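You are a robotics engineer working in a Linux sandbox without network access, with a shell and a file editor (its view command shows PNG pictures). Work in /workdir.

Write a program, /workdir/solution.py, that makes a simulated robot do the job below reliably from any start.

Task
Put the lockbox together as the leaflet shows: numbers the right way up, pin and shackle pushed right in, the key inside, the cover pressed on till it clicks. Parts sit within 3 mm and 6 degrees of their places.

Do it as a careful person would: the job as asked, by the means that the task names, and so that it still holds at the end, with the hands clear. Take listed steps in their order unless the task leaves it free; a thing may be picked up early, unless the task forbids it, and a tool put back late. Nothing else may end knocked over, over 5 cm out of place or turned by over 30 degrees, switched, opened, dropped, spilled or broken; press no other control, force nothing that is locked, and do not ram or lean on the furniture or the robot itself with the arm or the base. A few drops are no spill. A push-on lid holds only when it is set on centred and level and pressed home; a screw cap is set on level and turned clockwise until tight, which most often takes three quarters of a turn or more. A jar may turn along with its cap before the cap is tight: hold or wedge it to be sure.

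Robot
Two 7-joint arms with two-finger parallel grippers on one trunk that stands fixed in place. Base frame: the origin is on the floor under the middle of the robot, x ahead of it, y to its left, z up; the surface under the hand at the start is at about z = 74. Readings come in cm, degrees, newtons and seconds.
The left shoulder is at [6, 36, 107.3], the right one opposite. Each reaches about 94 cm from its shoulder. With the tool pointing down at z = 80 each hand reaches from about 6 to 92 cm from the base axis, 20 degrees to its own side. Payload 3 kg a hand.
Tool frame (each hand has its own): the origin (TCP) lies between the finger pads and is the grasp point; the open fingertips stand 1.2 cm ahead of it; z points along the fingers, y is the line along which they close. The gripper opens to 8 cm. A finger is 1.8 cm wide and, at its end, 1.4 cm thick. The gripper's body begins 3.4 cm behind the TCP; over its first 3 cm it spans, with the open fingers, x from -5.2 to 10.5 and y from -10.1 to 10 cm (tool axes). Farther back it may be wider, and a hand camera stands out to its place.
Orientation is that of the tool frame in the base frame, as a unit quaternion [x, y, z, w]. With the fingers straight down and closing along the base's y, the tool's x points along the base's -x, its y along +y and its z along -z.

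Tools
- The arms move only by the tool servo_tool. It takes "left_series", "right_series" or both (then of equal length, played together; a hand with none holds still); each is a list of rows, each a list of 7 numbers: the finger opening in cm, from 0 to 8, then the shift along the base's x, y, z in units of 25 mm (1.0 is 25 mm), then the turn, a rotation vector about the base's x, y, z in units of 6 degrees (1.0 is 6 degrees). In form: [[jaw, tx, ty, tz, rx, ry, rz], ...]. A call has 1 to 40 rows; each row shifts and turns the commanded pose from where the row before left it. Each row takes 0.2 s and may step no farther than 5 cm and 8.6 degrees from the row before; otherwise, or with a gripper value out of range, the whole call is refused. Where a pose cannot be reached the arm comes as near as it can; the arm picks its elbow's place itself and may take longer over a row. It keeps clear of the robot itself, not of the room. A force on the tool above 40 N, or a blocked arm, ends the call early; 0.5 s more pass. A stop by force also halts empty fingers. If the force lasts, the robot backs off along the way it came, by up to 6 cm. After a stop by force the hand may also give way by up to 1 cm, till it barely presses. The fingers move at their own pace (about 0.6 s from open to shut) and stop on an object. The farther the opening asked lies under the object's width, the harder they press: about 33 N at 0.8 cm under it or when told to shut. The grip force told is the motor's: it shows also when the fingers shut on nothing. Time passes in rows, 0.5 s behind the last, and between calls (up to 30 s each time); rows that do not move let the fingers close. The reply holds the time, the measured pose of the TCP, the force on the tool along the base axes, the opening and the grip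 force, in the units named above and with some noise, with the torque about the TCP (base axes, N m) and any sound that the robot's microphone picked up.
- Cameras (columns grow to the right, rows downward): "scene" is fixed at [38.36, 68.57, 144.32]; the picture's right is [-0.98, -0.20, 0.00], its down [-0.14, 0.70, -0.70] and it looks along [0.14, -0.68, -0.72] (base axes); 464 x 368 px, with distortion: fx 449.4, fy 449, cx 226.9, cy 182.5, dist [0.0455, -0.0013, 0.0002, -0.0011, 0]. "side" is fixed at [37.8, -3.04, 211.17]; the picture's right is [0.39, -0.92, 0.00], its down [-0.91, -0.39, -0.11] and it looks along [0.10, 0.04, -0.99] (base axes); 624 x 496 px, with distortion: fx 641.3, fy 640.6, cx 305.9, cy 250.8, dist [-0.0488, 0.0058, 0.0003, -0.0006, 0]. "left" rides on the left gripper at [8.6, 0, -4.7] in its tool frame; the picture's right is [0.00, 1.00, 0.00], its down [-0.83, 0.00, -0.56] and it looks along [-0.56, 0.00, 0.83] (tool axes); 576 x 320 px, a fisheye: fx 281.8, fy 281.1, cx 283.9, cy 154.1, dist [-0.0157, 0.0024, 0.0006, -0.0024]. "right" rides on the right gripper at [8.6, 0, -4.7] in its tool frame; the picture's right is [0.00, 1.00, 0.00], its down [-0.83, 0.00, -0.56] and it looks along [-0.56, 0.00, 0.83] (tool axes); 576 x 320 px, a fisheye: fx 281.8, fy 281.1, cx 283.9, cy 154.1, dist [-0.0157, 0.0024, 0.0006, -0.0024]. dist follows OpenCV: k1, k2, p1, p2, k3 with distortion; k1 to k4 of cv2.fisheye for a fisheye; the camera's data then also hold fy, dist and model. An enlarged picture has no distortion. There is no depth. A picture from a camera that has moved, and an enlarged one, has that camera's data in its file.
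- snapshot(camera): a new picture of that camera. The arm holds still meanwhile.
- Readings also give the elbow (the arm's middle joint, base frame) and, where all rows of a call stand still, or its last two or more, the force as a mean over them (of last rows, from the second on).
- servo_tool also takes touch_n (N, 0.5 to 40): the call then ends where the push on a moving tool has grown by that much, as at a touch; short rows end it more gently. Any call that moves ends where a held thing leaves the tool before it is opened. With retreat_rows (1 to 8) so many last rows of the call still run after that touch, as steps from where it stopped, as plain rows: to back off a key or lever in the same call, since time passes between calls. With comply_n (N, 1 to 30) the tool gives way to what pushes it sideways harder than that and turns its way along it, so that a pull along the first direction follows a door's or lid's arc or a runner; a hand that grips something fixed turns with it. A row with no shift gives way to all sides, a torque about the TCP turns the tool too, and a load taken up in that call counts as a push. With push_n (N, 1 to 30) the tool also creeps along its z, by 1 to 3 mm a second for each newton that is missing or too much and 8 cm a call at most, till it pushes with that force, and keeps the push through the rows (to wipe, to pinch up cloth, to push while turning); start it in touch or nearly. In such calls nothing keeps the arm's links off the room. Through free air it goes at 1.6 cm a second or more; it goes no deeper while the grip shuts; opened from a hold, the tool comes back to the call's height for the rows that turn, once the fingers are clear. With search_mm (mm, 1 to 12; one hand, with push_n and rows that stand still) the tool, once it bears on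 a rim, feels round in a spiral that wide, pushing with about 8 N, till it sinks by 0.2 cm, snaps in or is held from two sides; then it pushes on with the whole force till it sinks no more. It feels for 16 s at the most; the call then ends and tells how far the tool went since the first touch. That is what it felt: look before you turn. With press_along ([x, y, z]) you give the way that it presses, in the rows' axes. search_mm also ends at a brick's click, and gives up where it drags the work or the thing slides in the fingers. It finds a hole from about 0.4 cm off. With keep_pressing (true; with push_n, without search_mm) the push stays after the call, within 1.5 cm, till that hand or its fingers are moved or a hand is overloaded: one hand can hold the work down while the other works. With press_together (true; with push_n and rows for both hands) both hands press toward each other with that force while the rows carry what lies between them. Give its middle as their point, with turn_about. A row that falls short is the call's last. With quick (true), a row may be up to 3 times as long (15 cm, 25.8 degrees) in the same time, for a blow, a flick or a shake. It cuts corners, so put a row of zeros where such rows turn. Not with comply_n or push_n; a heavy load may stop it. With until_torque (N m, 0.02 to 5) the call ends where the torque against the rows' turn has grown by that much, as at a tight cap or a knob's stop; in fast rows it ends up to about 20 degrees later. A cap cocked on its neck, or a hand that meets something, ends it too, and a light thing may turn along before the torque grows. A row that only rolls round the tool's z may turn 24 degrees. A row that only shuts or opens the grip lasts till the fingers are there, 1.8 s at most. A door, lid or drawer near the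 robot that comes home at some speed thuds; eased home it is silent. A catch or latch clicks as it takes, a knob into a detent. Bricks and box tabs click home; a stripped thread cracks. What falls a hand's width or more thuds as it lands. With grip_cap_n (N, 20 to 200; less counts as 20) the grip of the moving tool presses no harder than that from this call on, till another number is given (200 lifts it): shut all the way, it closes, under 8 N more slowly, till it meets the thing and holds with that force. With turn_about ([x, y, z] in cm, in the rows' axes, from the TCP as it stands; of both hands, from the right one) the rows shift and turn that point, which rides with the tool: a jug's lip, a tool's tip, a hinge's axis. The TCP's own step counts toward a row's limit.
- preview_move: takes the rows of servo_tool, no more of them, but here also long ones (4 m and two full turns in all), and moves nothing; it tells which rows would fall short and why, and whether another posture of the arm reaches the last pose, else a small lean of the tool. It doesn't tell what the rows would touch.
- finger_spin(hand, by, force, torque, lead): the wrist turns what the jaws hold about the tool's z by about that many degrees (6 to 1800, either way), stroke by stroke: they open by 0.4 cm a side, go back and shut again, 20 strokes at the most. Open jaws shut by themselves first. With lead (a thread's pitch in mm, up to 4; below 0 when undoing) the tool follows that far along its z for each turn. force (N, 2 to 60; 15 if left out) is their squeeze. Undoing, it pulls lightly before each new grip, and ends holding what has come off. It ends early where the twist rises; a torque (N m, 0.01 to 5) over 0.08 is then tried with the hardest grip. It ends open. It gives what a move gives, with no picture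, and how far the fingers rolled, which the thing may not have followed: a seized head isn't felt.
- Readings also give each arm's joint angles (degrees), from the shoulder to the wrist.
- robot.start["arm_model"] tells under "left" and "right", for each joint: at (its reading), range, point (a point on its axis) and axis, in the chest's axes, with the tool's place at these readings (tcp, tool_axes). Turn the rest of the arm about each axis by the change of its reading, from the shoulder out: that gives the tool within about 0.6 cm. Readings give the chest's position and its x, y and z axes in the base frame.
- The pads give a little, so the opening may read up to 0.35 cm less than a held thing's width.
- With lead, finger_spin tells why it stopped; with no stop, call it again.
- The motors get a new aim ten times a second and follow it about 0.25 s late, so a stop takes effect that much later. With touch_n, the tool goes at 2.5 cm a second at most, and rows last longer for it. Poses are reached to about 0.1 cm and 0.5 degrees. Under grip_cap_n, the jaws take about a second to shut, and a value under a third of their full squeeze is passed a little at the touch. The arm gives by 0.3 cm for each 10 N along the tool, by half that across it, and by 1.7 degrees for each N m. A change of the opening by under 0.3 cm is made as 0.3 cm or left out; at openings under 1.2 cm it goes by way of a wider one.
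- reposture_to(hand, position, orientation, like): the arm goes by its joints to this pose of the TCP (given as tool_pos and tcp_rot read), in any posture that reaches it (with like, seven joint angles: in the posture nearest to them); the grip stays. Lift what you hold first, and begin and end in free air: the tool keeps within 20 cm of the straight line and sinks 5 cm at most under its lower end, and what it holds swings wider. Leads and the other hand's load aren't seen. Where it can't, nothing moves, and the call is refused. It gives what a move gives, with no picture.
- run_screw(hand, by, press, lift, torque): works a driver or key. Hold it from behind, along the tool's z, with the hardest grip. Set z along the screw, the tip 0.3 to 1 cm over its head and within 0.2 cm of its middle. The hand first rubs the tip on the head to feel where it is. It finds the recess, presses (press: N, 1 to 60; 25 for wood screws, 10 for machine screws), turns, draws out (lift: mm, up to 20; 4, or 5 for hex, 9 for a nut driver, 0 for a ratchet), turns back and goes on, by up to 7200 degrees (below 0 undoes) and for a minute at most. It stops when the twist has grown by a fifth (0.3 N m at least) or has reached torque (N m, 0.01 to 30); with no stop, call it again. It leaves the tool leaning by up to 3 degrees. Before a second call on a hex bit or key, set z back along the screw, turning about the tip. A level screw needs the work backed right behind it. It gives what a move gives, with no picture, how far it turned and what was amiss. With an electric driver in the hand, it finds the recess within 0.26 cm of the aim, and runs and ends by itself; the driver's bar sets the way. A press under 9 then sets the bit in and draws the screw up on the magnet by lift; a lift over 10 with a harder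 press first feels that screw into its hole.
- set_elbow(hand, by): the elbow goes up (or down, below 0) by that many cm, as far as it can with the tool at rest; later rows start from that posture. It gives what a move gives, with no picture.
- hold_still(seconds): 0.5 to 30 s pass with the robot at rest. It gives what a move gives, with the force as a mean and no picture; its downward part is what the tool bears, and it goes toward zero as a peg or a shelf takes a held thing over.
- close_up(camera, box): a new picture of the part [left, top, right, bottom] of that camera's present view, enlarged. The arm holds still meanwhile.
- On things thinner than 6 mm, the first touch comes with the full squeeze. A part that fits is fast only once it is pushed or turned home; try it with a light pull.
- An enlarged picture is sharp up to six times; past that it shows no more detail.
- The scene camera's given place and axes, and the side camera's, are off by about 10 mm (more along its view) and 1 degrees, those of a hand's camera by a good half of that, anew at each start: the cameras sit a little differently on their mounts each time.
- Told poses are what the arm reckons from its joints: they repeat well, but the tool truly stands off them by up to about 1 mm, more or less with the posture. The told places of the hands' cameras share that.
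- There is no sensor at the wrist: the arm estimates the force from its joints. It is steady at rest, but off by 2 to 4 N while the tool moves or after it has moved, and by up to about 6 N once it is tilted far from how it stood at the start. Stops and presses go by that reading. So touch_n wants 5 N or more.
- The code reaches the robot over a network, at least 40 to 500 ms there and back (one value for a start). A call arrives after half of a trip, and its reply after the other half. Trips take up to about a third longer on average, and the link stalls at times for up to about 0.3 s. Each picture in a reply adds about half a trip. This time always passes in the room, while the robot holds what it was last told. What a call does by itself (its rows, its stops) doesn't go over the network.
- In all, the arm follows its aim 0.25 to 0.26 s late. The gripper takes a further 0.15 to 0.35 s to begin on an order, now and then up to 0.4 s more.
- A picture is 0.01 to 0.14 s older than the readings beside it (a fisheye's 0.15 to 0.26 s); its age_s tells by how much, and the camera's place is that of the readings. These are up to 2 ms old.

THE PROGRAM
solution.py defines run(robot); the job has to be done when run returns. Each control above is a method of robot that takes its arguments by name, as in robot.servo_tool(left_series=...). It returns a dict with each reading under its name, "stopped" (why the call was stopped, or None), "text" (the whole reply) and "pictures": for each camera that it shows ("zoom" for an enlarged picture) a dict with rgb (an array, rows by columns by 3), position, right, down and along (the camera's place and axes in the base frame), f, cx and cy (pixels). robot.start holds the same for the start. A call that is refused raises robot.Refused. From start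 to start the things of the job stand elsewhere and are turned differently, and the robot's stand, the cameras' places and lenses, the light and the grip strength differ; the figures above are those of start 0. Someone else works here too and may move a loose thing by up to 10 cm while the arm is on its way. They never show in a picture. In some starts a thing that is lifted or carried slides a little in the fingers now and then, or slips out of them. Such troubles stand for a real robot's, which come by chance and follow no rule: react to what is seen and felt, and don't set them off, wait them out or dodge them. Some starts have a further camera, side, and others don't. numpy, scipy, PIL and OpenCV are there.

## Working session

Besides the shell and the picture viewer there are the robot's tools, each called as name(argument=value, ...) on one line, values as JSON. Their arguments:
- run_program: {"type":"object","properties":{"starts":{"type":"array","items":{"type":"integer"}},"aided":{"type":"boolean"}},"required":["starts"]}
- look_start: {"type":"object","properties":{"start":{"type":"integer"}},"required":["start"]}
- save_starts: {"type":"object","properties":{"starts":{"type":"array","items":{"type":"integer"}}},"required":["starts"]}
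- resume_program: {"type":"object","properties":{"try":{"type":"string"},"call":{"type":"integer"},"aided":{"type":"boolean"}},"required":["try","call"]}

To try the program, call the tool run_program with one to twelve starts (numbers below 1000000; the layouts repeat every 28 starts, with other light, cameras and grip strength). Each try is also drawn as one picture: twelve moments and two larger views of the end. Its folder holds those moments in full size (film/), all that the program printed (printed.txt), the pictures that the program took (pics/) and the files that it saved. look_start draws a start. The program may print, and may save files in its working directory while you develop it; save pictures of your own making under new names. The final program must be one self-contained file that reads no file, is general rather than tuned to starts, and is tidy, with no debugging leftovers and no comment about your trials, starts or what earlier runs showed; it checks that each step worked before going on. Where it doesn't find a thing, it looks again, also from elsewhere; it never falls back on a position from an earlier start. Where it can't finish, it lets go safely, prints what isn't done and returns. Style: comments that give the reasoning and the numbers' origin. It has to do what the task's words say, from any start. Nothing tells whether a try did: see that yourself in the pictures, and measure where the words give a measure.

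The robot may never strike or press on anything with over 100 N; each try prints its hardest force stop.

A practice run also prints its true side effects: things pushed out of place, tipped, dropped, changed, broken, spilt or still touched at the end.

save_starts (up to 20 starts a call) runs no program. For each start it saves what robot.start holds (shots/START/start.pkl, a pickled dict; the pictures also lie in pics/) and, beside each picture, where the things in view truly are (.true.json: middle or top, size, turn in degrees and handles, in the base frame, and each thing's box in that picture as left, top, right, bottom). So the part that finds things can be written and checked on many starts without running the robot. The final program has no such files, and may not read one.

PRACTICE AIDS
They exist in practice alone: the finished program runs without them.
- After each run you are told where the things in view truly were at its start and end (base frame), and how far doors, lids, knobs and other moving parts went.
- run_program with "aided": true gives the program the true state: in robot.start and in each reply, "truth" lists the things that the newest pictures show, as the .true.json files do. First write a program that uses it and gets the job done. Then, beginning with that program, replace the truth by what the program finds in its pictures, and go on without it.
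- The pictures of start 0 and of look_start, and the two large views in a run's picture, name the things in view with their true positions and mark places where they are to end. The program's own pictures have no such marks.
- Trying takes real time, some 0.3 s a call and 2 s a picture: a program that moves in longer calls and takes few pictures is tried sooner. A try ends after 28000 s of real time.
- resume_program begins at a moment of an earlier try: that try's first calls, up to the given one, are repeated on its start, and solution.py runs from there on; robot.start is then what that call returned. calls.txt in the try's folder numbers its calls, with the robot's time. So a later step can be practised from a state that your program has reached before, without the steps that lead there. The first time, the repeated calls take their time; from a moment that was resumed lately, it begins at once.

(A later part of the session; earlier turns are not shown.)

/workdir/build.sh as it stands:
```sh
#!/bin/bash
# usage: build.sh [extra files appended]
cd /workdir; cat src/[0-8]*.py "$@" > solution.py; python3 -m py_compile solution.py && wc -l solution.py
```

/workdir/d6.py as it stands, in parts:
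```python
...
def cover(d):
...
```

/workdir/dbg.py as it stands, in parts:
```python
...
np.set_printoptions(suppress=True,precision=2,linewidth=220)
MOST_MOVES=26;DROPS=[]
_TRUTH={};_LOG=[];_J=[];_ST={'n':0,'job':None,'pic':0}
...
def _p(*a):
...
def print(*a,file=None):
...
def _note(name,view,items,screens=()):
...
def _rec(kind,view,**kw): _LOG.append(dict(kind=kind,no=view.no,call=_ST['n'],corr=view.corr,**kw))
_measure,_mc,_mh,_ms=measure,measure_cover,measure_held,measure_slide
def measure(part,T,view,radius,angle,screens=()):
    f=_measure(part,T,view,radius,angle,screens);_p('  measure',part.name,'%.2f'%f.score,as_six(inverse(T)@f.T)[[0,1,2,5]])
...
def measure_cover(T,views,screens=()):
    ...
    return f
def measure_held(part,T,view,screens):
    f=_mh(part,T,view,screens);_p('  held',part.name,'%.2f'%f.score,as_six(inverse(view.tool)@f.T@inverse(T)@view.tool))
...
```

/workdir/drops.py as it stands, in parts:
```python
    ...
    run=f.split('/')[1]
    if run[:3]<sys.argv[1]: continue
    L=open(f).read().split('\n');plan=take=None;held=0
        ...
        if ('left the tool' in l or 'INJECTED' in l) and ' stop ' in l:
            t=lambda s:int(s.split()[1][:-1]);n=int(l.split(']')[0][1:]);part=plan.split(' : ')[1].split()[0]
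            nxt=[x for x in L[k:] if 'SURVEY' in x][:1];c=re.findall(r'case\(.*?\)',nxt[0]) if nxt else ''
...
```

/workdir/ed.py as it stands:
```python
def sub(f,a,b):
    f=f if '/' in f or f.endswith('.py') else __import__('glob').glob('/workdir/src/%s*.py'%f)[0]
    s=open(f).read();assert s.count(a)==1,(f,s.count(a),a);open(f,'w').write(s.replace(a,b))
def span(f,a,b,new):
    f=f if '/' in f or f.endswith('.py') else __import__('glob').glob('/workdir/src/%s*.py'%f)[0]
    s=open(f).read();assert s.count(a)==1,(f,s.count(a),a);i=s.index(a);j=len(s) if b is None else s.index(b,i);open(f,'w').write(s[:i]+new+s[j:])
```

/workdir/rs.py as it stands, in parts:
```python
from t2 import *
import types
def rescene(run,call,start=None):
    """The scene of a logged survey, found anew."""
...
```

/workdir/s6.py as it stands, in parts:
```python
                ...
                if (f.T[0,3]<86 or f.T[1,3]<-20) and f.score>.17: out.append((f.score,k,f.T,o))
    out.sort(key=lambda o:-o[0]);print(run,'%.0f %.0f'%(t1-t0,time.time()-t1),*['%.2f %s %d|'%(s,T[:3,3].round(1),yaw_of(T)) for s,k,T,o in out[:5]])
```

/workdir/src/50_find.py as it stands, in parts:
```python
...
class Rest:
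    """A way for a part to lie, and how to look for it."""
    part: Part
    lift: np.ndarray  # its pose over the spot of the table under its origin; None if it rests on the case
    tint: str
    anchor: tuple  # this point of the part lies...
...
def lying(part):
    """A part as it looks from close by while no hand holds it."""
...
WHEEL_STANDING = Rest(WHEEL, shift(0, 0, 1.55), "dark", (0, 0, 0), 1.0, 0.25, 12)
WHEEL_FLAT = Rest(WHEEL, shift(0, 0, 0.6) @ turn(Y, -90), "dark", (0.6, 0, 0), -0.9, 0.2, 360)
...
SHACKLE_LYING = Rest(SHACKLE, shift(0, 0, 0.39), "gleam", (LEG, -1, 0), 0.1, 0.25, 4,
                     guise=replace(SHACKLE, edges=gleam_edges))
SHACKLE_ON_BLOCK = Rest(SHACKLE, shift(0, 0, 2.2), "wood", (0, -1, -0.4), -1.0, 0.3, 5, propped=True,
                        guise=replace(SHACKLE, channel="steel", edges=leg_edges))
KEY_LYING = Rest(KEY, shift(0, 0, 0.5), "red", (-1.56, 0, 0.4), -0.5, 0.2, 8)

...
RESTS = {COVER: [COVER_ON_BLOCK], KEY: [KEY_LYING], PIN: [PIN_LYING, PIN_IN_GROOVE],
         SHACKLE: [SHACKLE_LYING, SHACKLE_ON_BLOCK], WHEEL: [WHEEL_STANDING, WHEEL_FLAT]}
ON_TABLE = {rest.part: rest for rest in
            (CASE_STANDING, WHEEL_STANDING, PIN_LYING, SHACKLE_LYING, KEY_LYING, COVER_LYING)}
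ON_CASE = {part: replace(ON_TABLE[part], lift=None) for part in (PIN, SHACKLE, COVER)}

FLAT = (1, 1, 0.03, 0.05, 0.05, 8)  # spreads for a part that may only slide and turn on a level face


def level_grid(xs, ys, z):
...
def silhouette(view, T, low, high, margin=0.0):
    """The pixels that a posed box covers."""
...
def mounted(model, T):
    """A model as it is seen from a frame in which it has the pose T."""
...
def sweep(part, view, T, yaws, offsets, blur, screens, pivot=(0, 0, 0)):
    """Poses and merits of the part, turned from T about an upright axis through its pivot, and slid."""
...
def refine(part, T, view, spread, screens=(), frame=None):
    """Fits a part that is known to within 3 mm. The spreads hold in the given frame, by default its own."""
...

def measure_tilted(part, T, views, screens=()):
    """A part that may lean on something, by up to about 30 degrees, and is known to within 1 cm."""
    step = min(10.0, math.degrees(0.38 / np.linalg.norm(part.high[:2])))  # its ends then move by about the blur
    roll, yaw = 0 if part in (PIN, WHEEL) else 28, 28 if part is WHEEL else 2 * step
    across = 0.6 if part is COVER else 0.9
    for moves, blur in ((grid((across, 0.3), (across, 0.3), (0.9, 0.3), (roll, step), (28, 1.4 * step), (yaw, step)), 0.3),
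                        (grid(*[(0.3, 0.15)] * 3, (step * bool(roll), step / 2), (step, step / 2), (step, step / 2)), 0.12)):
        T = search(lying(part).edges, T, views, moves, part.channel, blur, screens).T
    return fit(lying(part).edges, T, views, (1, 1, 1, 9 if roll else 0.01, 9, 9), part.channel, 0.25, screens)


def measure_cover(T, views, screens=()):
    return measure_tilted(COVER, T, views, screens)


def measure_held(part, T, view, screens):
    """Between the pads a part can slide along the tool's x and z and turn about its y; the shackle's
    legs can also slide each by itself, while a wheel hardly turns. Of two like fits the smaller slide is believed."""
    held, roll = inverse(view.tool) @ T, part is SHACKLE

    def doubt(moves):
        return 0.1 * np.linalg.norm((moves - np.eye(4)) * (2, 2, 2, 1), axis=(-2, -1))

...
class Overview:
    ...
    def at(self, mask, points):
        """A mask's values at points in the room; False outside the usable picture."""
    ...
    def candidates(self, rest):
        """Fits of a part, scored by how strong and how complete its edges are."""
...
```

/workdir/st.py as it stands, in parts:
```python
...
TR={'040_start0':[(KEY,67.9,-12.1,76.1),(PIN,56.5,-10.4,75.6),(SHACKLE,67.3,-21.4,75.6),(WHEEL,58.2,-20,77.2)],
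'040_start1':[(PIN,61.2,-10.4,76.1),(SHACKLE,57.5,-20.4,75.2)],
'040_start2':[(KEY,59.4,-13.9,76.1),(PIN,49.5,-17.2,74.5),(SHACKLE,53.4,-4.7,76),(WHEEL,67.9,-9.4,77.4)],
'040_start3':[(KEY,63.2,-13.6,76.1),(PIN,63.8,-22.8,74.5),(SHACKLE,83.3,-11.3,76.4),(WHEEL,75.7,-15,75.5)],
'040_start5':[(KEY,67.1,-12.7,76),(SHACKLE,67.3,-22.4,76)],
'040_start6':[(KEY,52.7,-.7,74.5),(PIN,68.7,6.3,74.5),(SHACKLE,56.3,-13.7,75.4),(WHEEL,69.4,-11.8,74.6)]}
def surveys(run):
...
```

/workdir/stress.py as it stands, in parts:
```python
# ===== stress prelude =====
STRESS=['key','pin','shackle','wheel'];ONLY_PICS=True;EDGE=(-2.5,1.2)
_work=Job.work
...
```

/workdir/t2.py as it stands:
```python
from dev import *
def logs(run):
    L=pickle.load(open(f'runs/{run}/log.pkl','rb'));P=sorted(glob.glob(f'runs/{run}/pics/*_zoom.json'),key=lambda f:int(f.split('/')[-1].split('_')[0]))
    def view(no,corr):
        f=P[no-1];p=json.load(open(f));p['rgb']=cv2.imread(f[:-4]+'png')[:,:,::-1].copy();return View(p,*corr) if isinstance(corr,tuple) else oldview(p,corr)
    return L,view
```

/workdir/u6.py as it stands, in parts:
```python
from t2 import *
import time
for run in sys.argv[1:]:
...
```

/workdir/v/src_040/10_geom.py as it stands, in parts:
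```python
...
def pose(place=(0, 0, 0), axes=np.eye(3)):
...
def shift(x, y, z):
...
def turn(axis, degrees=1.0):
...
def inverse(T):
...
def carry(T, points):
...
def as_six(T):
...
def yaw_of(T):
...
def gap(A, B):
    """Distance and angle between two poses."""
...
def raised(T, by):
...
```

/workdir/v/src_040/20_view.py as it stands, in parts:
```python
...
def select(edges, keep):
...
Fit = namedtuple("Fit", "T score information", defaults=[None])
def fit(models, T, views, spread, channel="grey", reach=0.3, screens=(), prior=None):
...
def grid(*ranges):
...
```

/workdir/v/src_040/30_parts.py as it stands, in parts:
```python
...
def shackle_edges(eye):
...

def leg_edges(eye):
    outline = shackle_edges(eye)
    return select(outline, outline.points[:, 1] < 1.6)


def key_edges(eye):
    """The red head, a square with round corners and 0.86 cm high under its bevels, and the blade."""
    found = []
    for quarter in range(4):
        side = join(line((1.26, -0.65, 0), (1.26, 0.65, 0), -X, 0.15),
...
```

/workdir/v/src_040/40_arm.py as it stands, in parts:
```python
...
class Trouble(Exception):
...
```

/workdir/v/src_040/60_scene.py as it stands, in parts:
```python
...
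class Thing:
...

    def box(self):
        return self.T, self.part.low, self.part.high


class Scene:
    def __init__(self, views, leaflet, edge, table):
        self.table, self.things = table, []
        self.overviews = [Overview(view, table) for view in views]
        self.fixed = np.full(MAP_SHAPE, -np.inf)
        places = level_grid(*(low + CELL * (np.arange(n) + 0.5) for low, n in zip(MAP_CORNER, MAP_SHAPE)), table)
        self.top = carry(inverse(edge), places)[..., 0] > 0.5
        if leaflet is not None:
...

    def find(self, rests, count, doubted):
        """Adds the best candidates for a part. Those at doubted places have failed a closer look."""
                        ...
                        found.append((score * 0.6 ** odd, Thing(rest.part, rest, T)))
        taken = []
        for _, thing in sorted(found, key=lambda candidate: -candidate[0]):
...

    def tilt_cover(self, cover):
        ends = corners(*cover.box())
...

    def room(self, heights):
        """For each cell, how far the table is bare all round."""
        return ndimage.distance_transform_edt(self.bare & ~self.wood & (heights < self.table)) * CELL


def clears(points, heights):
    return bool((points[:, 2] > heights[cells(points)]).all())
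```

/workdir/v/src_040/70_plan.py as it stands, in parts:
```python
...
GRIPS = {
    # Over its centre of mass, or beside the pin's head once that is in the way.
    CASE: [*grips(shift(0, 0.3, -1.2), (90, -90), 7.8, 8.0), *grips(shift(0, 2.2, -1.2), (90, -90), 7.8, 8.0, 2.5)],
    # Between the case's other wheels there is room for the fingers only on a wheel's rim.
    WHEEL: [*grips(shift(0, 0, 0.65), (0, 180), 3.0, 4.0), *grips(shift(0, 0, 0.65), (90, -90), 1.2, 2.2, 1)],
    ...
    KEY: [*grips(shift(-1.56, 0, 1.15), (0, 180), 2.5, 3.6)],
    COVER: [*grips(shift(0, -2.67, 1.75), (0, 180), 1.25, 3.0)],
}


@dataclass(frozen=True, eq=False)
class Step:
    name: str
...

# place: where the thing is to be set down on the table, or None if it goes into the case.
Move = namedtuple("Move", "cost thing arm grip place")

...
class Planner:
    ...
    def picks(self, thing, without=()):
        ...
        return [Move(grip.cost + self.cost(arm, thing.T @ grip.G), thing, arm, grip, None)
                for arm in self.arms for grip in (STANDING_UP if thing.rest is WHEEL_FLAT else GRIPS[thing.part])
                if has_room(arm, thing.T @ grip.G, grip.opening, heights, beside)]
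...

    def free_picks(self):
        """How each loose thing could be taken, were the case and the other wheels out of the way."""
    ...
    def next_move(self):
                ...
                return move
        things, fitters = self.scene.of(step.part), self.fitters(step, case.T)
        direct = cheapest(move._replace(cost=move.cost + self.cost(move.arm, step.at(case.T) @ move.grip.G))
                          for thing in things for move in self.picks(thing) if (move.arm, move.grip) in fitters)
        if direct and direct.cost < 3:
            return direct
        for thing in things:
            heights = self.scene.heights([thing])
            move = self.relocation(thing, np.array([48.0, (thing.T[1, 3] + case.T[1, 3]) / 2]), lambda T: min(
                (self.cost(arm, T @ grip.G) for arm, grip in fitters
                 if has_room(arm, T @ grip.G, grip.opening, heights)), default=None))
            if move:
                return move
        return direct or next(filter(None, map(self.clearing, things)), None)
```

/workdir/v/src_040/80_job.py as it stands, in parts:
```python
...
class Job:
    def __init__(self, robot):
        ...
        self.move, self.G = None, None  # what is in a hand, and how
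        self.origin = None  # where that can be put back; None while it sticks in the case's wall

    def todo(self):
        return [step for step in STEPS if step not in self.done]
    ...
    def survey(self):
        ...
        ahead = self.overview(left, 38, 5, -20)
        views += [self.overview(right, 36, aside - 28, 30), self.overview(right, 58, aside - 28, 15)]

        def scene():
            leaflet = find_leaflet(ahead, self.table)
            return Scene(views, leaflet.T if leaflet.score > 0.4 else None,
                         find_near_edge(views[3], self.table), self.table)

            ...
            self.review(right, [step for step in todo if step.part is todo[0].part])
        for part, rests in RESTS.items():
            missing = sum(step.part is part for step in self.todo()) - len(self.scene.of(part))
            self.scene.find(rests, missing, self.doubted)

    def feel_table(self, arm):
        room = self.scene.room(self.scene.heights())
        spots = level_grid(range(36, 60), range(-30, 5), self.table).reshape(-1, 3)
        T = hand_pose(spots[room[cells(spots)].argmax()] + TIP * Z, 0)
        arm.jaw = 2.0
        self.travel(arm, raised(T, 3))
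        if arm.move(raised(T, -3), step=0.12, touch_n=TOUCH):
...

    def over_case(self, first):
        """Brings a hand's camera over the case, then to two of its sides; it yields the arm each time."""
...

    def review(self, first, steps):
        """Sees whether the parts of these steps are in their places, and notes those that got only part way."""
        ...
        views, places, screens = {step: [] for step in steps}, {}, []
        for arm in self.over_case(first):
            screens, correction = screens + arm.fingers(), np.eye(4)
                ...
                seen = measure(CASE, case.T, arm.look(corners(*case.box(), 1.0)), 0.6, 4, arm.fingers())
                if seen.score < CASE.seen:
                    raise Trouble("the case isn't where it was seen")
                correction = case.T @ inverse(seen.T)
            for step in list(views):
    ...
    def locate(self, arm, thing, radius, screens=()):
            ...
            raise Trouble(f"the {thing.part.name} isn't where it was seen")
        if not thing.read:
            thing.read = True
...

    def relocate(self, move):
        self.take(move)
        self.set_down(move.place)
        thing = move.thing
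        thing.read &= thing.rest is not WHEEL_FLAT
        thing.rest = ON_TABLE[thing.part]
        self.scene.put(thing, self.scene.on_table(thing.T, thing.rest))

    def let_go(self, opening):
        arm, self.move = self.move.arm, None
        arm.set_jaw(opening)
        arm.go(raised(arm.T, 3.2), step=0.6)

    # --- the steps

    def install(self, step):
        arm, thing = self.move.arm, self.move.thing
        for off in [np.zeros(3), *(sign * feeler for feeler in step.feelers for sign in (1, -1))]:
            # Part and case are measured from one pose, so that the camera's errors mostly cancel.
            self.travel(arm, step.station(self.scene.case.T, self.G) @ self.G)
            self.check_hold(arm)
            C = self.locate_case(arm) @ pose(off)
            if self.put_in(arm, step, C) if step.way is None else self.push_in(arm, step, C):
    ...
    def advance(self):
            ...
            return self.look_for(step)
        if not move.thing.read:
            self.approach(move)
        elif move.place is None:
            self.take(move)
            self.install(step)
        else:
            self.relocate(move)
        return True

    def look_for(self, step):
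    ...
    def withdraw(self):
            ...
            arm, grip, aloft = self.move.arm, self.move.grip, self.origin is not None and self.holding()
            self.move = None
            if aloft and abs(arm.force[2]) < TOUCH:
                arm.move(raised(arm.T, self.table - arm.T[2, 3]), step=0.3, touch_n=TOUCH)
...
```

```bash
cd /workdir; sed -i "s/    if run\[:3\]<sys.argv\[1\]: continue/    if run[:3]<sys.argv[1].zfill(3): continue/; s/part=plan.split(' : ')\[1\].split()\[0\]/plan=plan or ' : stress';part=plan.split(' : ')[1].split()[0]/" drops.py; python3 drops.py 20 | cut -c1-170
```

```text
033_start0 139 wheel inst after 3s checks 0 at [36.76, -6.43, 82.23] -> wheel(49.9 -18.0 13) case(36.1 -6.0 -1)
033_start0 408 wheel inst after 1s checks 3 at [49.47, -18.73, 78.63] -> case(36.1 -6.0 -1)
033_start5 323 shackle inst after 3s checks 3 at [47.37, -9.83, 76.94] -> case(43.7 2.0 -162)
034_start2 393 cover inst after 4s checks 3 at [37.84, -16.97, 83.36] -> cover(39.5 -15.0 -52) case(36.0 -7.7 -59)
034_start5 79 case reloc after 1s checks 0 at [63.18, 16.4, 79.1] -> case(63.3 16.8 179)
034_start5 418 wheel inst after 4s checks 0 at [57.81, -1.45, 80.75] -> wheel(77.9 -9.3 80) wheel(54.8 3.6 2) case(44.1 -0.0 -166)
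034_start5 740 shackle inst after 2s checks 2 at [47.01, -10.83, 77.25] -> shackle(47.7 -10.6 -161) case(43.9 1.2 -165)
038_start4 284 key inst after 5s checks 0 at [48.48, -3.87, 80.82] -> key(50.9 -2.6 2) case(40.5 -6.4 36)
038_start6 317 key inst after 3s checks 0 at [48.27, 23.25, 80.21] -> key(52.3 25.0 -15) case(43.5 -0.1 -52)
038_start8 86 case reloc after 4s checks 0 at [45.42, 0.18, 81.58] -> case(49.4 0.1 -72)
038_start8 213 wheel inst after 5s checks 0 at [34.96, 15.34, 80.73] -> wheel(37.9 15.2 168) wheel(82.3 -31.9 134) case(43.8 -0.1 -177)
038_start8 458 shackle reloc after 3s checks 0 at [77.54, -13.69, 84.5] -> shackle(74.4 -16.2 -64) case(43.8 -0.2 -177)
038_start8 529 shackle reloc after 5s checks 0 at [71.11, -6.94, 79.78] -> shackle(71.5 -10.0 -19) case(43.8 -0.2 -177)
038_start8 611 shackle reloc after 5s checks 0 at [55.98, -4.19, 80.23] -> shackle(59.6 -5.6 64) case(43.9 -0.2 -177)
038_start9 106 wheel inst after 2s checks 0 at [65.1, 9.79, 78.61] -> wheel(64.7 10.2 31) wheel(67.5 -0.6 129) wheel(68.7 4.3 136) case(44.0 -0.0 -59)
038_start9 297 pin inst after 1s checks 1 at [60.37, -30.66, 77.72] -> pin(56.3 -30.0 -14) case(43.9 -0.0 -59)
038_start9 673 cover inst after 10s checks 5 at [35.2, 15.88, 84.44] -> cover(35.4 17.6 -27) case(43.6 -0.0 -59)
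040_start1 139 stress inst after 5s checks 0 at [63.02, 0.28, 80.75] -> case(69.5 14.2 98)
040_start5 107 stress inst after 1s checks 0 at [52.94, -34.49, 77.77] -> case(63.3 16.8 179)
```

```bash
cd /workdir; export OMP_NUM_THREADS=1; python3 - <<'E'
from ed import *
# --- parts
sub('30','''def leg_edges(eye):
    outline = shackle_edges(eye)
    return select(outline, outline.points[:, 1] < 1.6)
''','''def leg_edges(eye):
    outline = shackle_edges(eye)
    return select(outline, outline.points[:, 1] < 1.6)


def bow_edges(eye):
    outline = shackle_edges(eye)
    return select(outline, outline.points[:, 1] > 0.5)
''')
# --- find
sub('50','''    lift: np.ndarray  # its pose over the spot of the table under its origin; None if it rests on the case
''','''    lift: np.ndarray  # its pose over the spot of the table under its origin; None if that may be any
''')
sub('50','''KEY_LYING = Rest(''','''SHACKLE_ON_EDGE = Rest(SHACKLE, shift(0, 0, 1.5), "wood", (0, 3.75, 0), -0.1, 0.3, 8, propped=True,
                       guise=replace(SHACKLE, channel="steel", edges=bow_edges))
KEY_LYING = Rest(''')
sub('50','''ON_CASE = {part: replace(ON_TABLE[part], lift=None) for part in (PIN, SHACKLE, COVER)}
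''','''ON_CASE = {part: replace(rest, lift=None) for part, rest in ON_TABLE.items()}
ON_WOOD = {part: replace(rest, propped=True) for part, rest in ON_CASE.items()}
''')
span('50','def measure_tilted','def measure_held','''def measure_tilted(part, T, views, screens=()):
    """A part that may lean on something, by up to about 30 degrees, and is known to within 1 cm."""
    step = min(10.0, math.degrees(0.4 / np.linalg.norm(part.high[:2])))  # its ends then move by about the blur
    roll, yaw, across = part not in (PIN, WHEEL), 28 if part is WHEEL else 2 * step, 0.6 if part is COVER else 0.9
    coarse = grid((across, 0.3), (across, 0.3), (0.9, 0.3), (28 * roll, step), (26, 1.4 * step), (yaw, step))
    fine = grid((0.3, 0.15), (0.45, 0.15), (0.3, 0.15), (step * roll, step / 2), (step, step / 2), (step, step / 2))
    for moves, blur in ((coarse, 0.3), (fine, 0.12)):
        T = search(lying(part).edges, T, views, moves, part.channel, blur, screens).T
    return fit(lying(part).edges, T, views, (1, 1, 1, 9 if roll else 0.01, 9, 9), part.channel, 0.25, screens)


def measure_fallen(part, T, views, screens):
    """A part that was taken to lie at T, but may be as high up as the blocks are, and 2.5 cm off for that."""
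    frame, found = pose((*T[:2, 3], T[2, 3])), []
    model, moves = mounted(lying(part).edges, inverse(frame) @ T), grid((2.4, 0.3), (2.4, 0.3), (0.6, 0.3), 0, 0, (12, 6))
    for height in (-0.7, 0.7, 2.0):
        rough = search(model, raised(frame, height), views, moves, part.channel, 0.35, screens).T
        found.append(measure_tilted(part, rough @ inverse(frame) @ T, views, screens))
    return max(found, key=lambda found: found.score)


''')
E
grep -n "measure_cover" src/* dbg.py
```

```text
src/60_scene.py:102:        cover.T = max((measure_cover(cover.T @ turn(Z, yaw), views, hands) for yaw in (0, 180)),
src/70_plan.py:115:        tilted = (measure_cover(home @ shift(x, 0, 0), views, screens) for x in (0, -1.2, 1.2))
src/80_job.py:209:            found = measure_cover(thing.T, [view], screens)
dbg.py:53:_measure,_mc,_mh,_ms=measure,measure_cover,measure_held,measure_slide
dbg.py:57:def measure_cover(T,views,screens=()):
```

```bash
cd /workdir; export OMP_NUM_THREADS=1; python3 - <<'E'
from ed import *
sub('60',"measure_cover(cover.T @ turn(Z, yaw), views, hands)","measure_tilted(COVER, cover.T @ turn(Z, yaw), views, hands)")
sub('70',"measure_cover(home @ shift(x, 0, 0), views, screens)","measure_tilted(COVER, home @ shift(x, 0, 0), views, screens)")
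span('50','def measure_fallen','def measure_held','''def measure_fallen(part, T, views, screens):
    """A part that seemed to lie on the table at T, but may be on a block, and 2.5 cm off for that."""
    frame, found = pose(T[:3, 3]), []
    model = mounted(lying(part).edges, inverse(frame) @ T)
    moves = grid((2.4, 0.3), (2.4, 0.3), (0.3, 0.3), 0, 0, (12, 6))
    for height in (0.3, 1.2, 2.1):
        rough = search(model, raised(frame, height), views, moves, part.channel, 0.35, screens).T
        found.append(measure_tilted(part, rough @ inverse(frame) @ T, views, screens))
    return max(found, key=lambda found: found.score)


''')
sub('50','''FLAT = (1, 1, 0.03, 0.05, 0.05, 8)  # spreads for a part that may only slide and turn on a level face
''','''FLAT = (1, 1, 0.03, 0.05, 0.05, 8)  # spreads for a part that may only slide and turn on a level face
LOOSE = (1, 1, 0.15, 1.5, 1.5, 8)  # and for one whose height and slope come from other pictures
''')
span('50','def measure(part','def measure_tilted','''def measure(part, T, view, radius, angle, screens=(), spread=FLAT):
    """A part that has slid up to radius cm and turned up to angle degrees from T."""
    steps = np.arange(-radius, radius + 0.01, 0.15)
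    yaw_step = math.degrees(0.25 / np.linalg.norm(part.high[:2]))
    yaws = np.linspace(-angle, angle, 2 * math.ceil(angle / yaw_step) + 1)
    poses, merit = sweep(part, view, T, yaws, level_grid(steps, steps, 0.0).reshape(-1, 3), 0.12, screens)
    T = poses[merit.argmax()]
    # The case is large enough for its size in the picture to tell its height better than the table does.
    return refine(part, T, view, (1, 1, 0.2, *FLAT[3:]) if part is CASE else spread, screens, pose(T[:3, 3]))


''')
sub('50',"SHACKLE: [SHACKLE_LYING, SHACKLE_ON_BLOCK], WHEEL","SHACKLE: [SHACKLE_LYING, SHACKLE_ON_BLOCK, SHACKLE_ON_EDGE], WHEEL")
# --- scene
sub('60','''    def box(self):
        return self.T, self.part.low, self.part.high
''','''    def box(self):
        return self.T, self.part.low, self.part.high

    @property
    def flat(self):
        return self.part is WHEEL and abs(self.T[2, 0]) > 0.7

    @property
    def table_rest(self):
        return WHEEL_FLAT if self.flat else ON_TABLE[self.part]
''')
span('60','    def find(self','        taken = []','''    def find(self, rests, count, doubted, least=LEAST_SCORE):
        """Adds the best candidates for a part. Those at doubted places have failed a closer look."""
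        found, heights = [], self.heights()
        for rest in rests if count > 0 else ():
            for overview in self.overviews:
                for T, score, _ in overview.candidates(rest):
                    score *= 0.6 ** sum(how is rest and gap(T, where)[0] < 1.5 for how, where in doubted)
                    if score > least * (0.5 if rest.part is COVER else 1):  # it may lean, and is tried level
                        found.append((score * 0.6 ** self.unlikely(rest, T, heights), Thing(rest.part, rest, T)))
''')
sub('60','''    def tilt_cover(self''','''    def unlikely(self, rest, T, heights):
        if rest.part is WHEEL:
            # The slots in the wooden holder and the borders of dark things look much like wheels.
            return int(heights[cells(T[:3, 3])] > self.table)
        if rest is SHACKLE_ON_EDGE:
            return 2  # half a shackle is far more easily seen in something else than a whole one
        return int(rest.part in (PIN, SHACKLE) and rest.propped != (self.wood_round(T) > 0.6))

    def tilt_cover(self''')
span('60','    def room(self','def clears','''    def room(self, heights):
        """For each cell, how far the table is bare all round; below 0, how far it is to the bare table."""
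        free = self.bare & ~self.wood & (heights < self.table)
        return (ndimage.distance_transform_edt(free) - ndimage.distance_transform_edt(~free)) * CELL


''')
# --- plan
sub('70','''    # Over its centre of mass, or beside the pin's head once that is in the way.
    CASE: [*grips(shift(0, 0.3, -1.2), (90, -90), 7.8, 8.0), *grips(shift(0, 2.2, -1.2), (90, -90), 7.8, 8.0, 2.5)],
''','''    # Over its centre of mass, beside the pin's head once that is in the way, or above a block that stands close by.
    CASE: [*grips(shift(0, 0.3, -1.2), (90, -90), 7.8, 8.0), *grips(shift(0, 2.2, -1.2), (90, -90), 7.8, 8.0, 2.5),
           *grips(shift(0, 0.3, 0.12), (90, -90), 7.8, 8.0, 3.5)],
''')
sub('70','''    COVER: [*grips(shift(0, -2.67, 1.75), (0, 180), 1.25, 3.0)],
}
''','''    COVER: [*grips(shift(0, -2.67, 1.75), (0, 180), 1.25, 3.0)],
}
# Above these points of a part the shut fingertips can bear on it.
BEARINGS = {KEY: [(-1.56, 0, 0)], PIN: [(3.8, 0, 0), (-2, 0, 0)], WHEEL: [(0, 0, 0)],
            SHACKLE: [(0, 3.75, 0), *((x, y, 0) for x in (LEG, -LEG) for y in (1, -3))]}
''')
sub('70','''# place: where the thing is to be set down on the table, or None if it goes into the case.
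''','''# place: where the thing is to end on the table, or None if it goes into the case. A grip of no width drags it there.
''')
sub('70',"(STANDING_UP if thing.rest is WHEEL_FLAT else","(STANDING_UP if thing.flat else")
sub('70','''    def free_picks(self):''','''    def dragging(self, thing):
        """A way to draw a thing into the open under the shut fingertips, if that gives it clearly more room."""
        scene, part, moves = self.scene, thing.part, []
        if part not in BEARINGS or thing.rest not in (thing.table_rest, ON_WOOD[part]) or scene.covered(thing, ()):
            return None
        heights, outline = scene.heights([thing], 0.1), carry(thing.T, body_points(part, 0.5))
        room, ways = scene.room(heights), level_grid(range(-9, 10), range(-9, 10), 0.0).reshape(-1, 3)
        lengths = np.linalg.norm(ways, axis=1)
        rooms = np.array([room[cells(outline + share * ways[:, None])].min(1) for share in np.linspace(0, 1, 12)])
        gains = np.minimum(rooms[-1], ELBOW_ROOM + 0.5) - rooms[0] - 0.1 * lengths
        gains *= rooms.min(0) > np.minimum(rooms[0], 0.3) - 0.3
        half = part.high[0] if thing.flat else part.high[2]
        for top in carry(thing.T, BEARINGS[part]) + half * Z:
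            # Pressed on top of a block, it might take the block along, so it then goes only a little way.
            high = top[2] > scene.table + 2 * half + 0.7
            best = (gains * (lengths < (3.2 if high else np.inf))).argmax()
            beside = scene.heights([thing], 0.1, thing) if high else heights
            for arm, yaw, (x, y) in itertools.product(self.arms, range(0, 360, 30), (
                    (0, 0), (0.6, 0), (-0.6, 0), (0, 0.9), (0, -0.9))) if gains[best] > 0.8 else ():
                T = hand_pose(top + TIP * Z, yaw) @ shift(x, y, 0)
                if all(has_room(arm, pose(share * ways[best]) @ T, 0.0, heights, beside) for share in (0, 0.5, 1)):
                    clearance = room[cells(corners(T, (-0.9, -1.45, 0), (0.9, 1.45, 0)))].min().clip(0, 0.8)
                    cost = self.cost(arm, T) + math.hypot(x, y) + 2 * (high - clearance)
                    moves.append(Move(cost, thing, arm, Grip(inverse(thing.T) @ T, 0, 0, 0), pose(ways[best]) @ thing.T))
        return cheapest(moves)

    def free_picks(self):''')
span('70','        things, fitters = self.scene.of(step.part)',None,'''        things, fitters = self.scene.of(step.part), self.fitters(step, case.T)
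        for thing in things:
            # Where two grips have failed, the map is wrong about the room.
            failures = sum(gap(where, thing.T)[0] < 5 for _, where in self.mishaps)
            move = failures % 3 == 2 and thing.table_rest is not WHEEL_STANDING and self.dragging(thing)
            if move:
                return move
        # A part from the table is taken more exactly than one that has fallen onto a block.
        direct = cheapest(move._replace(cost=move.cost + self.cost(move.arm, step.at(case.T) @ move.grip.G)
                                        + 3 * (thing.rest is ON_WOOD[step.part]))
                          for thing in things for move in self.picks(thing) if (move.arm, move.grip) in fitters)
        if direct and direct.cost < 3:
            return direct
        for thing in things:
            heights = self.scene.heights([thing])
            move = self.relocation(thing, np.array([48.0, (thing.T[1, 3] + case.T[1, 3]) / 2]), lambda T: min(
                (self.cost(arm, T @ grip.G) for arm, grip in fitters
                 if has_room(arm, T @ grip.G, grip.opening, heights)), default=None))
            if move:
                return move
        return direct or next(filter(None, (way(thing) for way in (self.clearing, self.dragging) for thing in things)), None)
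''')
# --- job
sub('80','''        self.origin = None  # where that can be put back; None while it sticks in the case's wall
''','''        self.origin = None  # where that can be put back; None while it sticks in the case's wall
        self.parting = None  # the arm that last lost or gave up a part, and where
''')
sub('80','''self.overview(right, 58, aside - 28, 15)]
''','''self.overview(right, 58, aside - 28, 15)]
        if self.parting:
            arm, x, y = self.parting
            with contextlib.suppress(NoWay):
                views.append(self.overview(arm, np.clip(x + aside / 2, 36, 70), y + aside, 25))
''')
span('80','''        for part, rests in RESTS.items():
            missing''','    def feel_table','''        for part, rests in RESTS.items():
            steps = [step for step in self.todo() if step.part is part]
            # The longer a part is missed, the fainter a likeness is worth a closer look.
            least = LEAST_SCORE * 0.8 ** sum(self.searches[step] for step in steps)
            self.scene.find(rests, len(steps) - len(self.scene.of(part)), self.doubted, least)
            for thing in self.scene.of(part) if part in self.handled - {COVER} else ():
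                if thing.rest.lift is not None and self.scene.wood[footprint(*thing.box(), 1.2)].any():
                    self.inspect(self.arms[int(thing.T[1, 3] < 0)], thing)

''')
span('80','    def over_case','    def review','''    def around(self, target, first):
        """Brings a hand's camera over a place, then to two of its sides; it yields the arm each time."""
        heights, sides = self.scene.heights(margin=1.0), []
        for pitch in (28, 8, 8):
            for arm, yaw in itertools.product(sorted(self.arms, key=lambda arm: arm is not first), (0, 90, -90, 180)):
                T = arm.aimed(target[:3, 3], 21, yaw_of(target) + yaw, pitch)
                if (yaw, pitch) not in sides and has_room(arm, T, 8.0, heights):
                    sides.append((yaw, pitch))
                    arm.jaw = 8.0
                    with contextlib.suppress(NoWay):
                        self.travel(arm, T)
                        yield arm
                        break

    def inspect(self, first, thing):
        """Tells whether a thing that may have fallen by a block lies on the table, or on the block, or leans on it."""
        scene, rest = self.scene, thing.table_rest
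        views = [arm.look(corners(*thing.box(), 3.0)) for arm in self.around(pose(thing.T[:3, 3]), first)]
        if len(views) > 1:
            found = measure_fallen(thing.part, scene.on_table(thing.T, rest), views, [scene.case.box()])
            self.believe(thing, found)
            height, slope = gap(found.T, scene.on_table(found.T, rest))
            thing.T, thing.rest = found.T, rest if height < 0.3 and slope < 8 else ON_WOOD[thing.part]

    def believe(self, thing, found):
        if found.score < lying(thing.part).seen:
            self.doubted.append((thing.rest, thing.T))
            raise Trouble(f"the {thing.part.name} isn't where it was seen")

''')
sub('80',"for arm in self.over_case(first):","for arm in self.around(case.T @ pose(Y), first):")
sub('80','''                if seen.score < CASE.seen:
                    raise Trouble("the case isn't where it was seen")
''','''                self.believe(case, seen)
''')
span('80','''            found = measure_cover(thing.T''','''        if not thing.read:''','''            found = measure_tilted(COVER, thing.T, [view], screens)
        else:
            loose = thing.rest.lift is None
            found = measure(lying(thing.part), thing.T if loose else self.scene.on_table(thing.T, thing.rest), view,
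                            radius, radius * (16 if thing.part is WHEEL else 7),
                            screens + [self.scene.case.box()] * (thing.part is not CASE), LOOSE if loose else FLAT)
        self.believe(thing, found)
''')
span('80','    def relocate(self','    def let_go','''    def relocate(self, move):
        thing = move.thing
        stood_up = thing.flat
        self.take(move)
        self.set_down(move.place)
        thing.rest, thing.read = ON_TABLE[thing.part], thing.read and not stood_up
        self.scene.put(thing, self.scene.on_table(thing.T, thing.rest))

    def drag(self, move):
        """The pads hold a part better than the table does, so it goes along under them."""
        arm, start = move.arm, move.thing.T @ move.grip.G
        arm.jaw = 0.0
        self.travel(arm, raised(start, 4))
        if not self.lower(arm, raised(start, -0.8), 1.3):
            self.mishaps.append((arm, start))
            raise Trouble(f"the fingers were stopped on their way to the {move.thing.part.name}")
        self.handled.add(move.thing.part)
        arm.move(pose((move.place - move.thing.T)[:3, 3]) @ arm.T, step=0.3, push_n=TOUCH)
        arm.go(raised(arm.T, 4), step=0.6)
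        self.survey()

''')
sub('80','''            self.install(step)
        else:
            self.relocate(move)''','''            self.install(step)
        elif move.grip.width:
            self.relocate(move)
        else:
            self.drag(move)''')
sub('80','''        if not move.thing.read:
            self.approach(move)''','''        if move.grip.width and not move.thing.read:
            self.approach(move)''')
sub('80','''            self.move = None
            if aloft''','''            self.move, self.parting = None, (arm, *arm.T[:2, 3])
            if aloft''')
# --- dbg
span('dbg.py','_measure,_mc,','def measure_held','''_measure,_mc,_mh,_ms,_mf=measure,measure_tilted,measure_held,measure_slide,measure_fallen
def measure(part,T,view,radius,angle,screens=(),spread=FLAT):
    f=_measure(part,T,view,radius,angle,screens,spread);_p('  measure',part.name,'%.2f'%f.score,as_six(inverse(T)@f.T)[[0,1,2,5]])
    _note('%s %.2f'%(part.name,f.score),view,[(part.edges,f.T)],screens);_rec('measure',view,part=part.name,T=T,out=f.T,score=f.score,screens=screens);return f
def measure_tilted(part,T,views,screens=()):
    f=_mc(part,T,views,screens)
    if len(views)==1:
        _p('  measure cover %.2f'%f.score,as_six(inverse(T)@f.T));_note('cover %.2f'%f.score,views[0],[(COVER.edges,f.T)],screens);_rec('cover',views[0],T=T,out=f.T,score=f.score,screens=screens)
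    return f
def measure_fallen(part,T,views,screens):
    f=_mf(part,T,views,screens);_p('  FALLEN',part.name,'%.2f'%f.score,len(views),f.T[:3,3],np.degrees(np.arcsin(f.T[2,:2])).round(),'off',(f.T-T)[:3,3])
    _note('fallen %.2f'%f.score,views[-1],[(part.edges,f.T)],screens)
    _LOG.append(dict(kind='fallen',call=_ST['n'],views=[(v.no,v.corr) for v in views],part=part.name,T=T,out=f.T,score=f.score,screens=screens));return f
''')
E
cat > q.py <<'E'
from st import *
import time
for run in list(TR)+['038_start4','038_start6','038_start7','038_start8','038_start9','038_start10']:
  L,view=logs(run);S=[e['call'] for e in L if e['kind']=='survey']
  for call in S[:1]+(surveys(run) if run in TR else []):
    e=[e for e in L if e['kind']=='survey' and e['call']==call][0]
    sc=rescene(run,call)[0]
    for o in sc.overviews:
        for t in sc.of(SHACKLE): o.untaken|=silhouette(o.view,*t.box(),0.3)&o.usable
    t=time.time();cs=sorted([(round(s,2),T[:2,3].round(1),int(yaw_of(T))) for o in sc.overviews for T,s,_ in o.candidates(SHACKLE_ON_EDGE)],key=lambda x:-x[0])
    print('    ',run,call,[RESTS[SHACKLE].index(t.rest) for t in sc.of(SHACKLE)],*['%.2f %s %d'%c for c in cs[:4]],'%.0fs'%(time.time()-t),flush=True)
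E
sed -i "s/^    print(\*\['%s(%.1f %.1f %d)'.*/    print(*['%s(%.1f %.1f %d)'%(t.part.name,*t.T[:2,3],yaw_of(t.T)) for t in sc.things if t.rest and t.part.name in SHOW])/; s/^import types/import types;SHOW='case cover key pin shackle wheel'/" rs.py; sed -i "s/^import time/import time,rs;rs.SHOW='case shackle'/" q.py; time python3 q.py
```

```text
case(60.8 0.2 88) shackle(77.1 -18.9 -68)
     040_start0 61 [1] 0.17 [ 77.5 -19.7] 96 0.13 [56.4 24.6] -102 0.13 [ 73.5 -20.2] -72 0.11 [ 60. -10.] 48 1s
case(60.8 0.2 88) shackle(65.7 -22.2 -22)
     040_start0 237 [2] 0.27 [ 65.7 -22.2] -22 0.24 [ 65.8 -22.9] -24 0.20 [ 68.7 -12.4] 127 0.16 [ 68.4 -14.4] 40 1s
case(60.8 0.2 88) shackle(67.3 -21.6 47)
     040_start0 305 [2] 0.36 [ 67.3 -21.6] 47 0.28 [ 65.9 -22.7] -17 0.21 [ 67.3 -19.7] 129 0.17 [ 68.4 -11.7] 136 1s
case(69.5 14.2 98) shackle(77.1 -5.1 -76)
     040_start1 63 [1] 0.18 [78.9 -4.2] 104 0.13 [73.3 -6.1] -81 0.09 [ 63.3 -19.3] -144 0.09 [ 63.  -10.9] -39 1s
case(69.5 14.2 98) shackle(57.6 -20.6 175)
     040_start1 211 [0] 0.14 [ 57.9 -18.7] 176 0.13 [ 62.9 -19.4] 127 0.12 [ 62.9 -19.5] 144 0.11 [71.4 35.2] -160 2s
case(69.6 14.2 98) shackle(57.5 -20.3 174)
     040_start1 276 [0] 0.17 [ 56.6 -19.3] -135 0.13 [ 62.8 -19.5] 136 0.12 [ 63.  -22.1] 39 0.11 [ 57.  -20.9] -56 2s
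case(69.5 14.1 98) shackle(57.5 -20.4 175)
     040_start1 346 [0] 0.17 [ 56.6 -19.3] -136 0.15 [ 56.6 -19.2] -144 0.12 [ 62.7 -19.3] 23 0.10 [76.7 -5.9] -128 2s
case(64.5 7.1 -59) shackle(70.8 -12.2 -99)
     040_start2 57 [1] 0.17 [ 71.1 -12. ] 71 0.16 [ 70.8 -12.8] 63 1s
case(64.5 7.1 -59) shackle(53.3 -5.3 114)
     040_start2 227 [0] 0.39 [53.8 -4.8] 119 0.20 [54.  -4.1] 135 0.16 [53.9 -3.9] 135 0.13 [ 60.4 -14.1] 24 2s
case(64.5 7.1 -59) shackle(53.4 -4.8 113)
     040_start2 294 [1] 0.23 [ 60.7 -13.1] 55 0.22 [ 59.3 -14.4] -24 0.19 [53.9 -4. ] 136 0.06 [ 67.9 -11.9] 25 1s
case(78.3 6.9 -64) shackle(82.8 -12.5 -116)
     040_start3 65 [1] 0.20 [ 83.  -12.5] 64 0.19 [ 82.6 -11.9] 70 1s
case(78.3 6.9 -64)
     040_start3 222 [] 0.20 [ 82.7 -11.8] -56 0.18 [ 61.6 -15.8] -86 0.16 [79.1 -9.4] -87 0.15 [ 82.7 -14. ] -24 1s
case(63.3 16.8 179) shackle(88.3 -23.4 -74)
     040_start5 63 [1] 0.20 [ 83.7 -24.9] -70 0.10 [ 73.  -24.6] -127 1s
case(63.3 16.7 179) shackle(68.3 -21.8 -56)
     040_start5 257 [1] 0.62 [ 67.8 -22.7] -58 0.60 [ 67.8 -22.2] -50 0.55 [ 68.  -22.4] -43 0.53 [ 68.1 -23.1] -41 1s
case(63.3 16.8 179) shackle(68.2 -21.8 -56)
     040_start5 321 [1] 0.63 [ 67.7 -22.2] -56 0.62 [ 67.7 -22.1] -61 0.57 [ 68. -23.] -47 0.56 [ 68. -23.] -48 1s
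case(75.1 12.6 67) shackle(77.3 -7.7 -98)
     040_start6 64 [1] 0.17 [72.7 -6.6] -97 0.14 [72.9 -7.2] -96 0.07 [67.7 45.9] -72 1s
case(75.1 12.6 67) shackle(56.6 -13.1 -14)
     040_start6 237 [0] 0.40 [ 57.1 -13.5] -6 0.31 [ 58.2 -13.2] 38 0.29 [ 55.9 -13.1] -40 0.27 [ 56.6 -13.4] -8 1s
case(75.1 12.6 67) shackle(56.6 -12.5 -14)
     040_start6 303 [0] 0.31 [ 55.8 -13.1] -49 0.31 [ 56.8 -13.1] 0 0.22 [ 55.5 -10.9] -119 0.16 [51.7  0.5] -87 2s
case(40.4 -6.0 37) shackle(70.9 -8.4 -90)
     038_start4 66 [1] 0.18 [70.7 -8.5] 87 0.16 [70.9 -8. ] 89 0.08 [68.7 26.5] -176 1s
case(75.1 12.6 67) shackle(77.3 -7.7 -98)
     038_start6 66 [1] 0.13 [76.6 -7. ] 87 0.12 [73.4 -7.2] -96 0.08 [67.7 46.2] -80 1s
case(42.6 -1.7 163) shackle(75.9 -7.7 -71)
     038_start7 65 [1] 0.17 [75.9 -7.7] 95 0.12 [75.  -8.3] 112 1s
case(74.3 -3.5 161) shackle(87.7 -21.4 -86)
     038_start8 69 [1] 0.18 [ 82.9 -21.7] -78 0.13 [ 84.  -20.3] 39 0.11 [69.6 19.2] 104 0.07 [61.7 21. ] -128 1s
case(49.7 3.1 -104) shackle(74.4 -13.0 -86)
     038_start9 59 [1] 0.17 [ 69.7 -13. ] -88 0.14 [ 69.6 -13.5] -87 0.13 [59.8 31.9] 63 0.12 [58.7 32. ] 63 1s
case(42.8 -19.1 168) shackle(73.7 -14.8 -91)
     038_start10 62 [1] 0.18 [ 68.9 -14.3] -97 0.12 [ 69.8 -14.9] -97 1s
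real	5m29.812s
user	5m4.354s
sys	0m1.442s
```

```bash
cd /workdir; export OMP_NUM_THREADS=1; python3 - <<'E'
from ed import *
span('50','def measure_fallen','def measure_held','''def measure_fallen(part, T, views, screens):
    """A part that seemed to lie on the table at T, but may be on a block, and 2.5 cm off for that.
    Of the shackle only the bow may have been seen, which doesn't tell where its legs point."""
    frame, rough = pose(carry(T, (0, 1.5 * (part is SHACKLE), 0))), []
    moves = grid((2.4, 0.3), (2.4, 0.3), (0.3, 0.3), 0, 0, (12, 6))
    for height, yaw in itertools.product((0.3, 1.2, 2.1), range(0, 360, 30) if part is SHACKLE else (0,)):
        turned = turn(Z, yaw) @ inverse(frame) @ T
        found = search(mounted(lying(part).edges, turned), raised(frame, height), views, moves, part.channel, 0.35, screens)
        rough.append(Fit(found.T @ turned, found.score))
    rough.sort(key=lambda found: -found.score)
    return max((measure_tilted(part, found.T, views, screens) for found in rough[:5]), key=lambda found: found.score)


''')
sub('80','''        views = [arm.look(corners(*thing.box(), 3.0)) for arm in self.around(pose(thing.T[:3, 3]), first)]
''','''        place, reach = pose(thing.T[:3, 3]), np.array([1, 1, 0]) * max(thing.part.high) + (2.5, 2.5, 1.5)
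        views = [arm.look(corners(place, -reach, reach)) for arm in self.around(place, first)]
''')
sub('stress.py','ONLY_PICS=True','ONLY_PICS=False')
sub('dbg.py','MOST_MOVES=26','MOST_MOVES=36')
E
./build.sh dbg.py stress.py
```

```text
2182 solution.py
```

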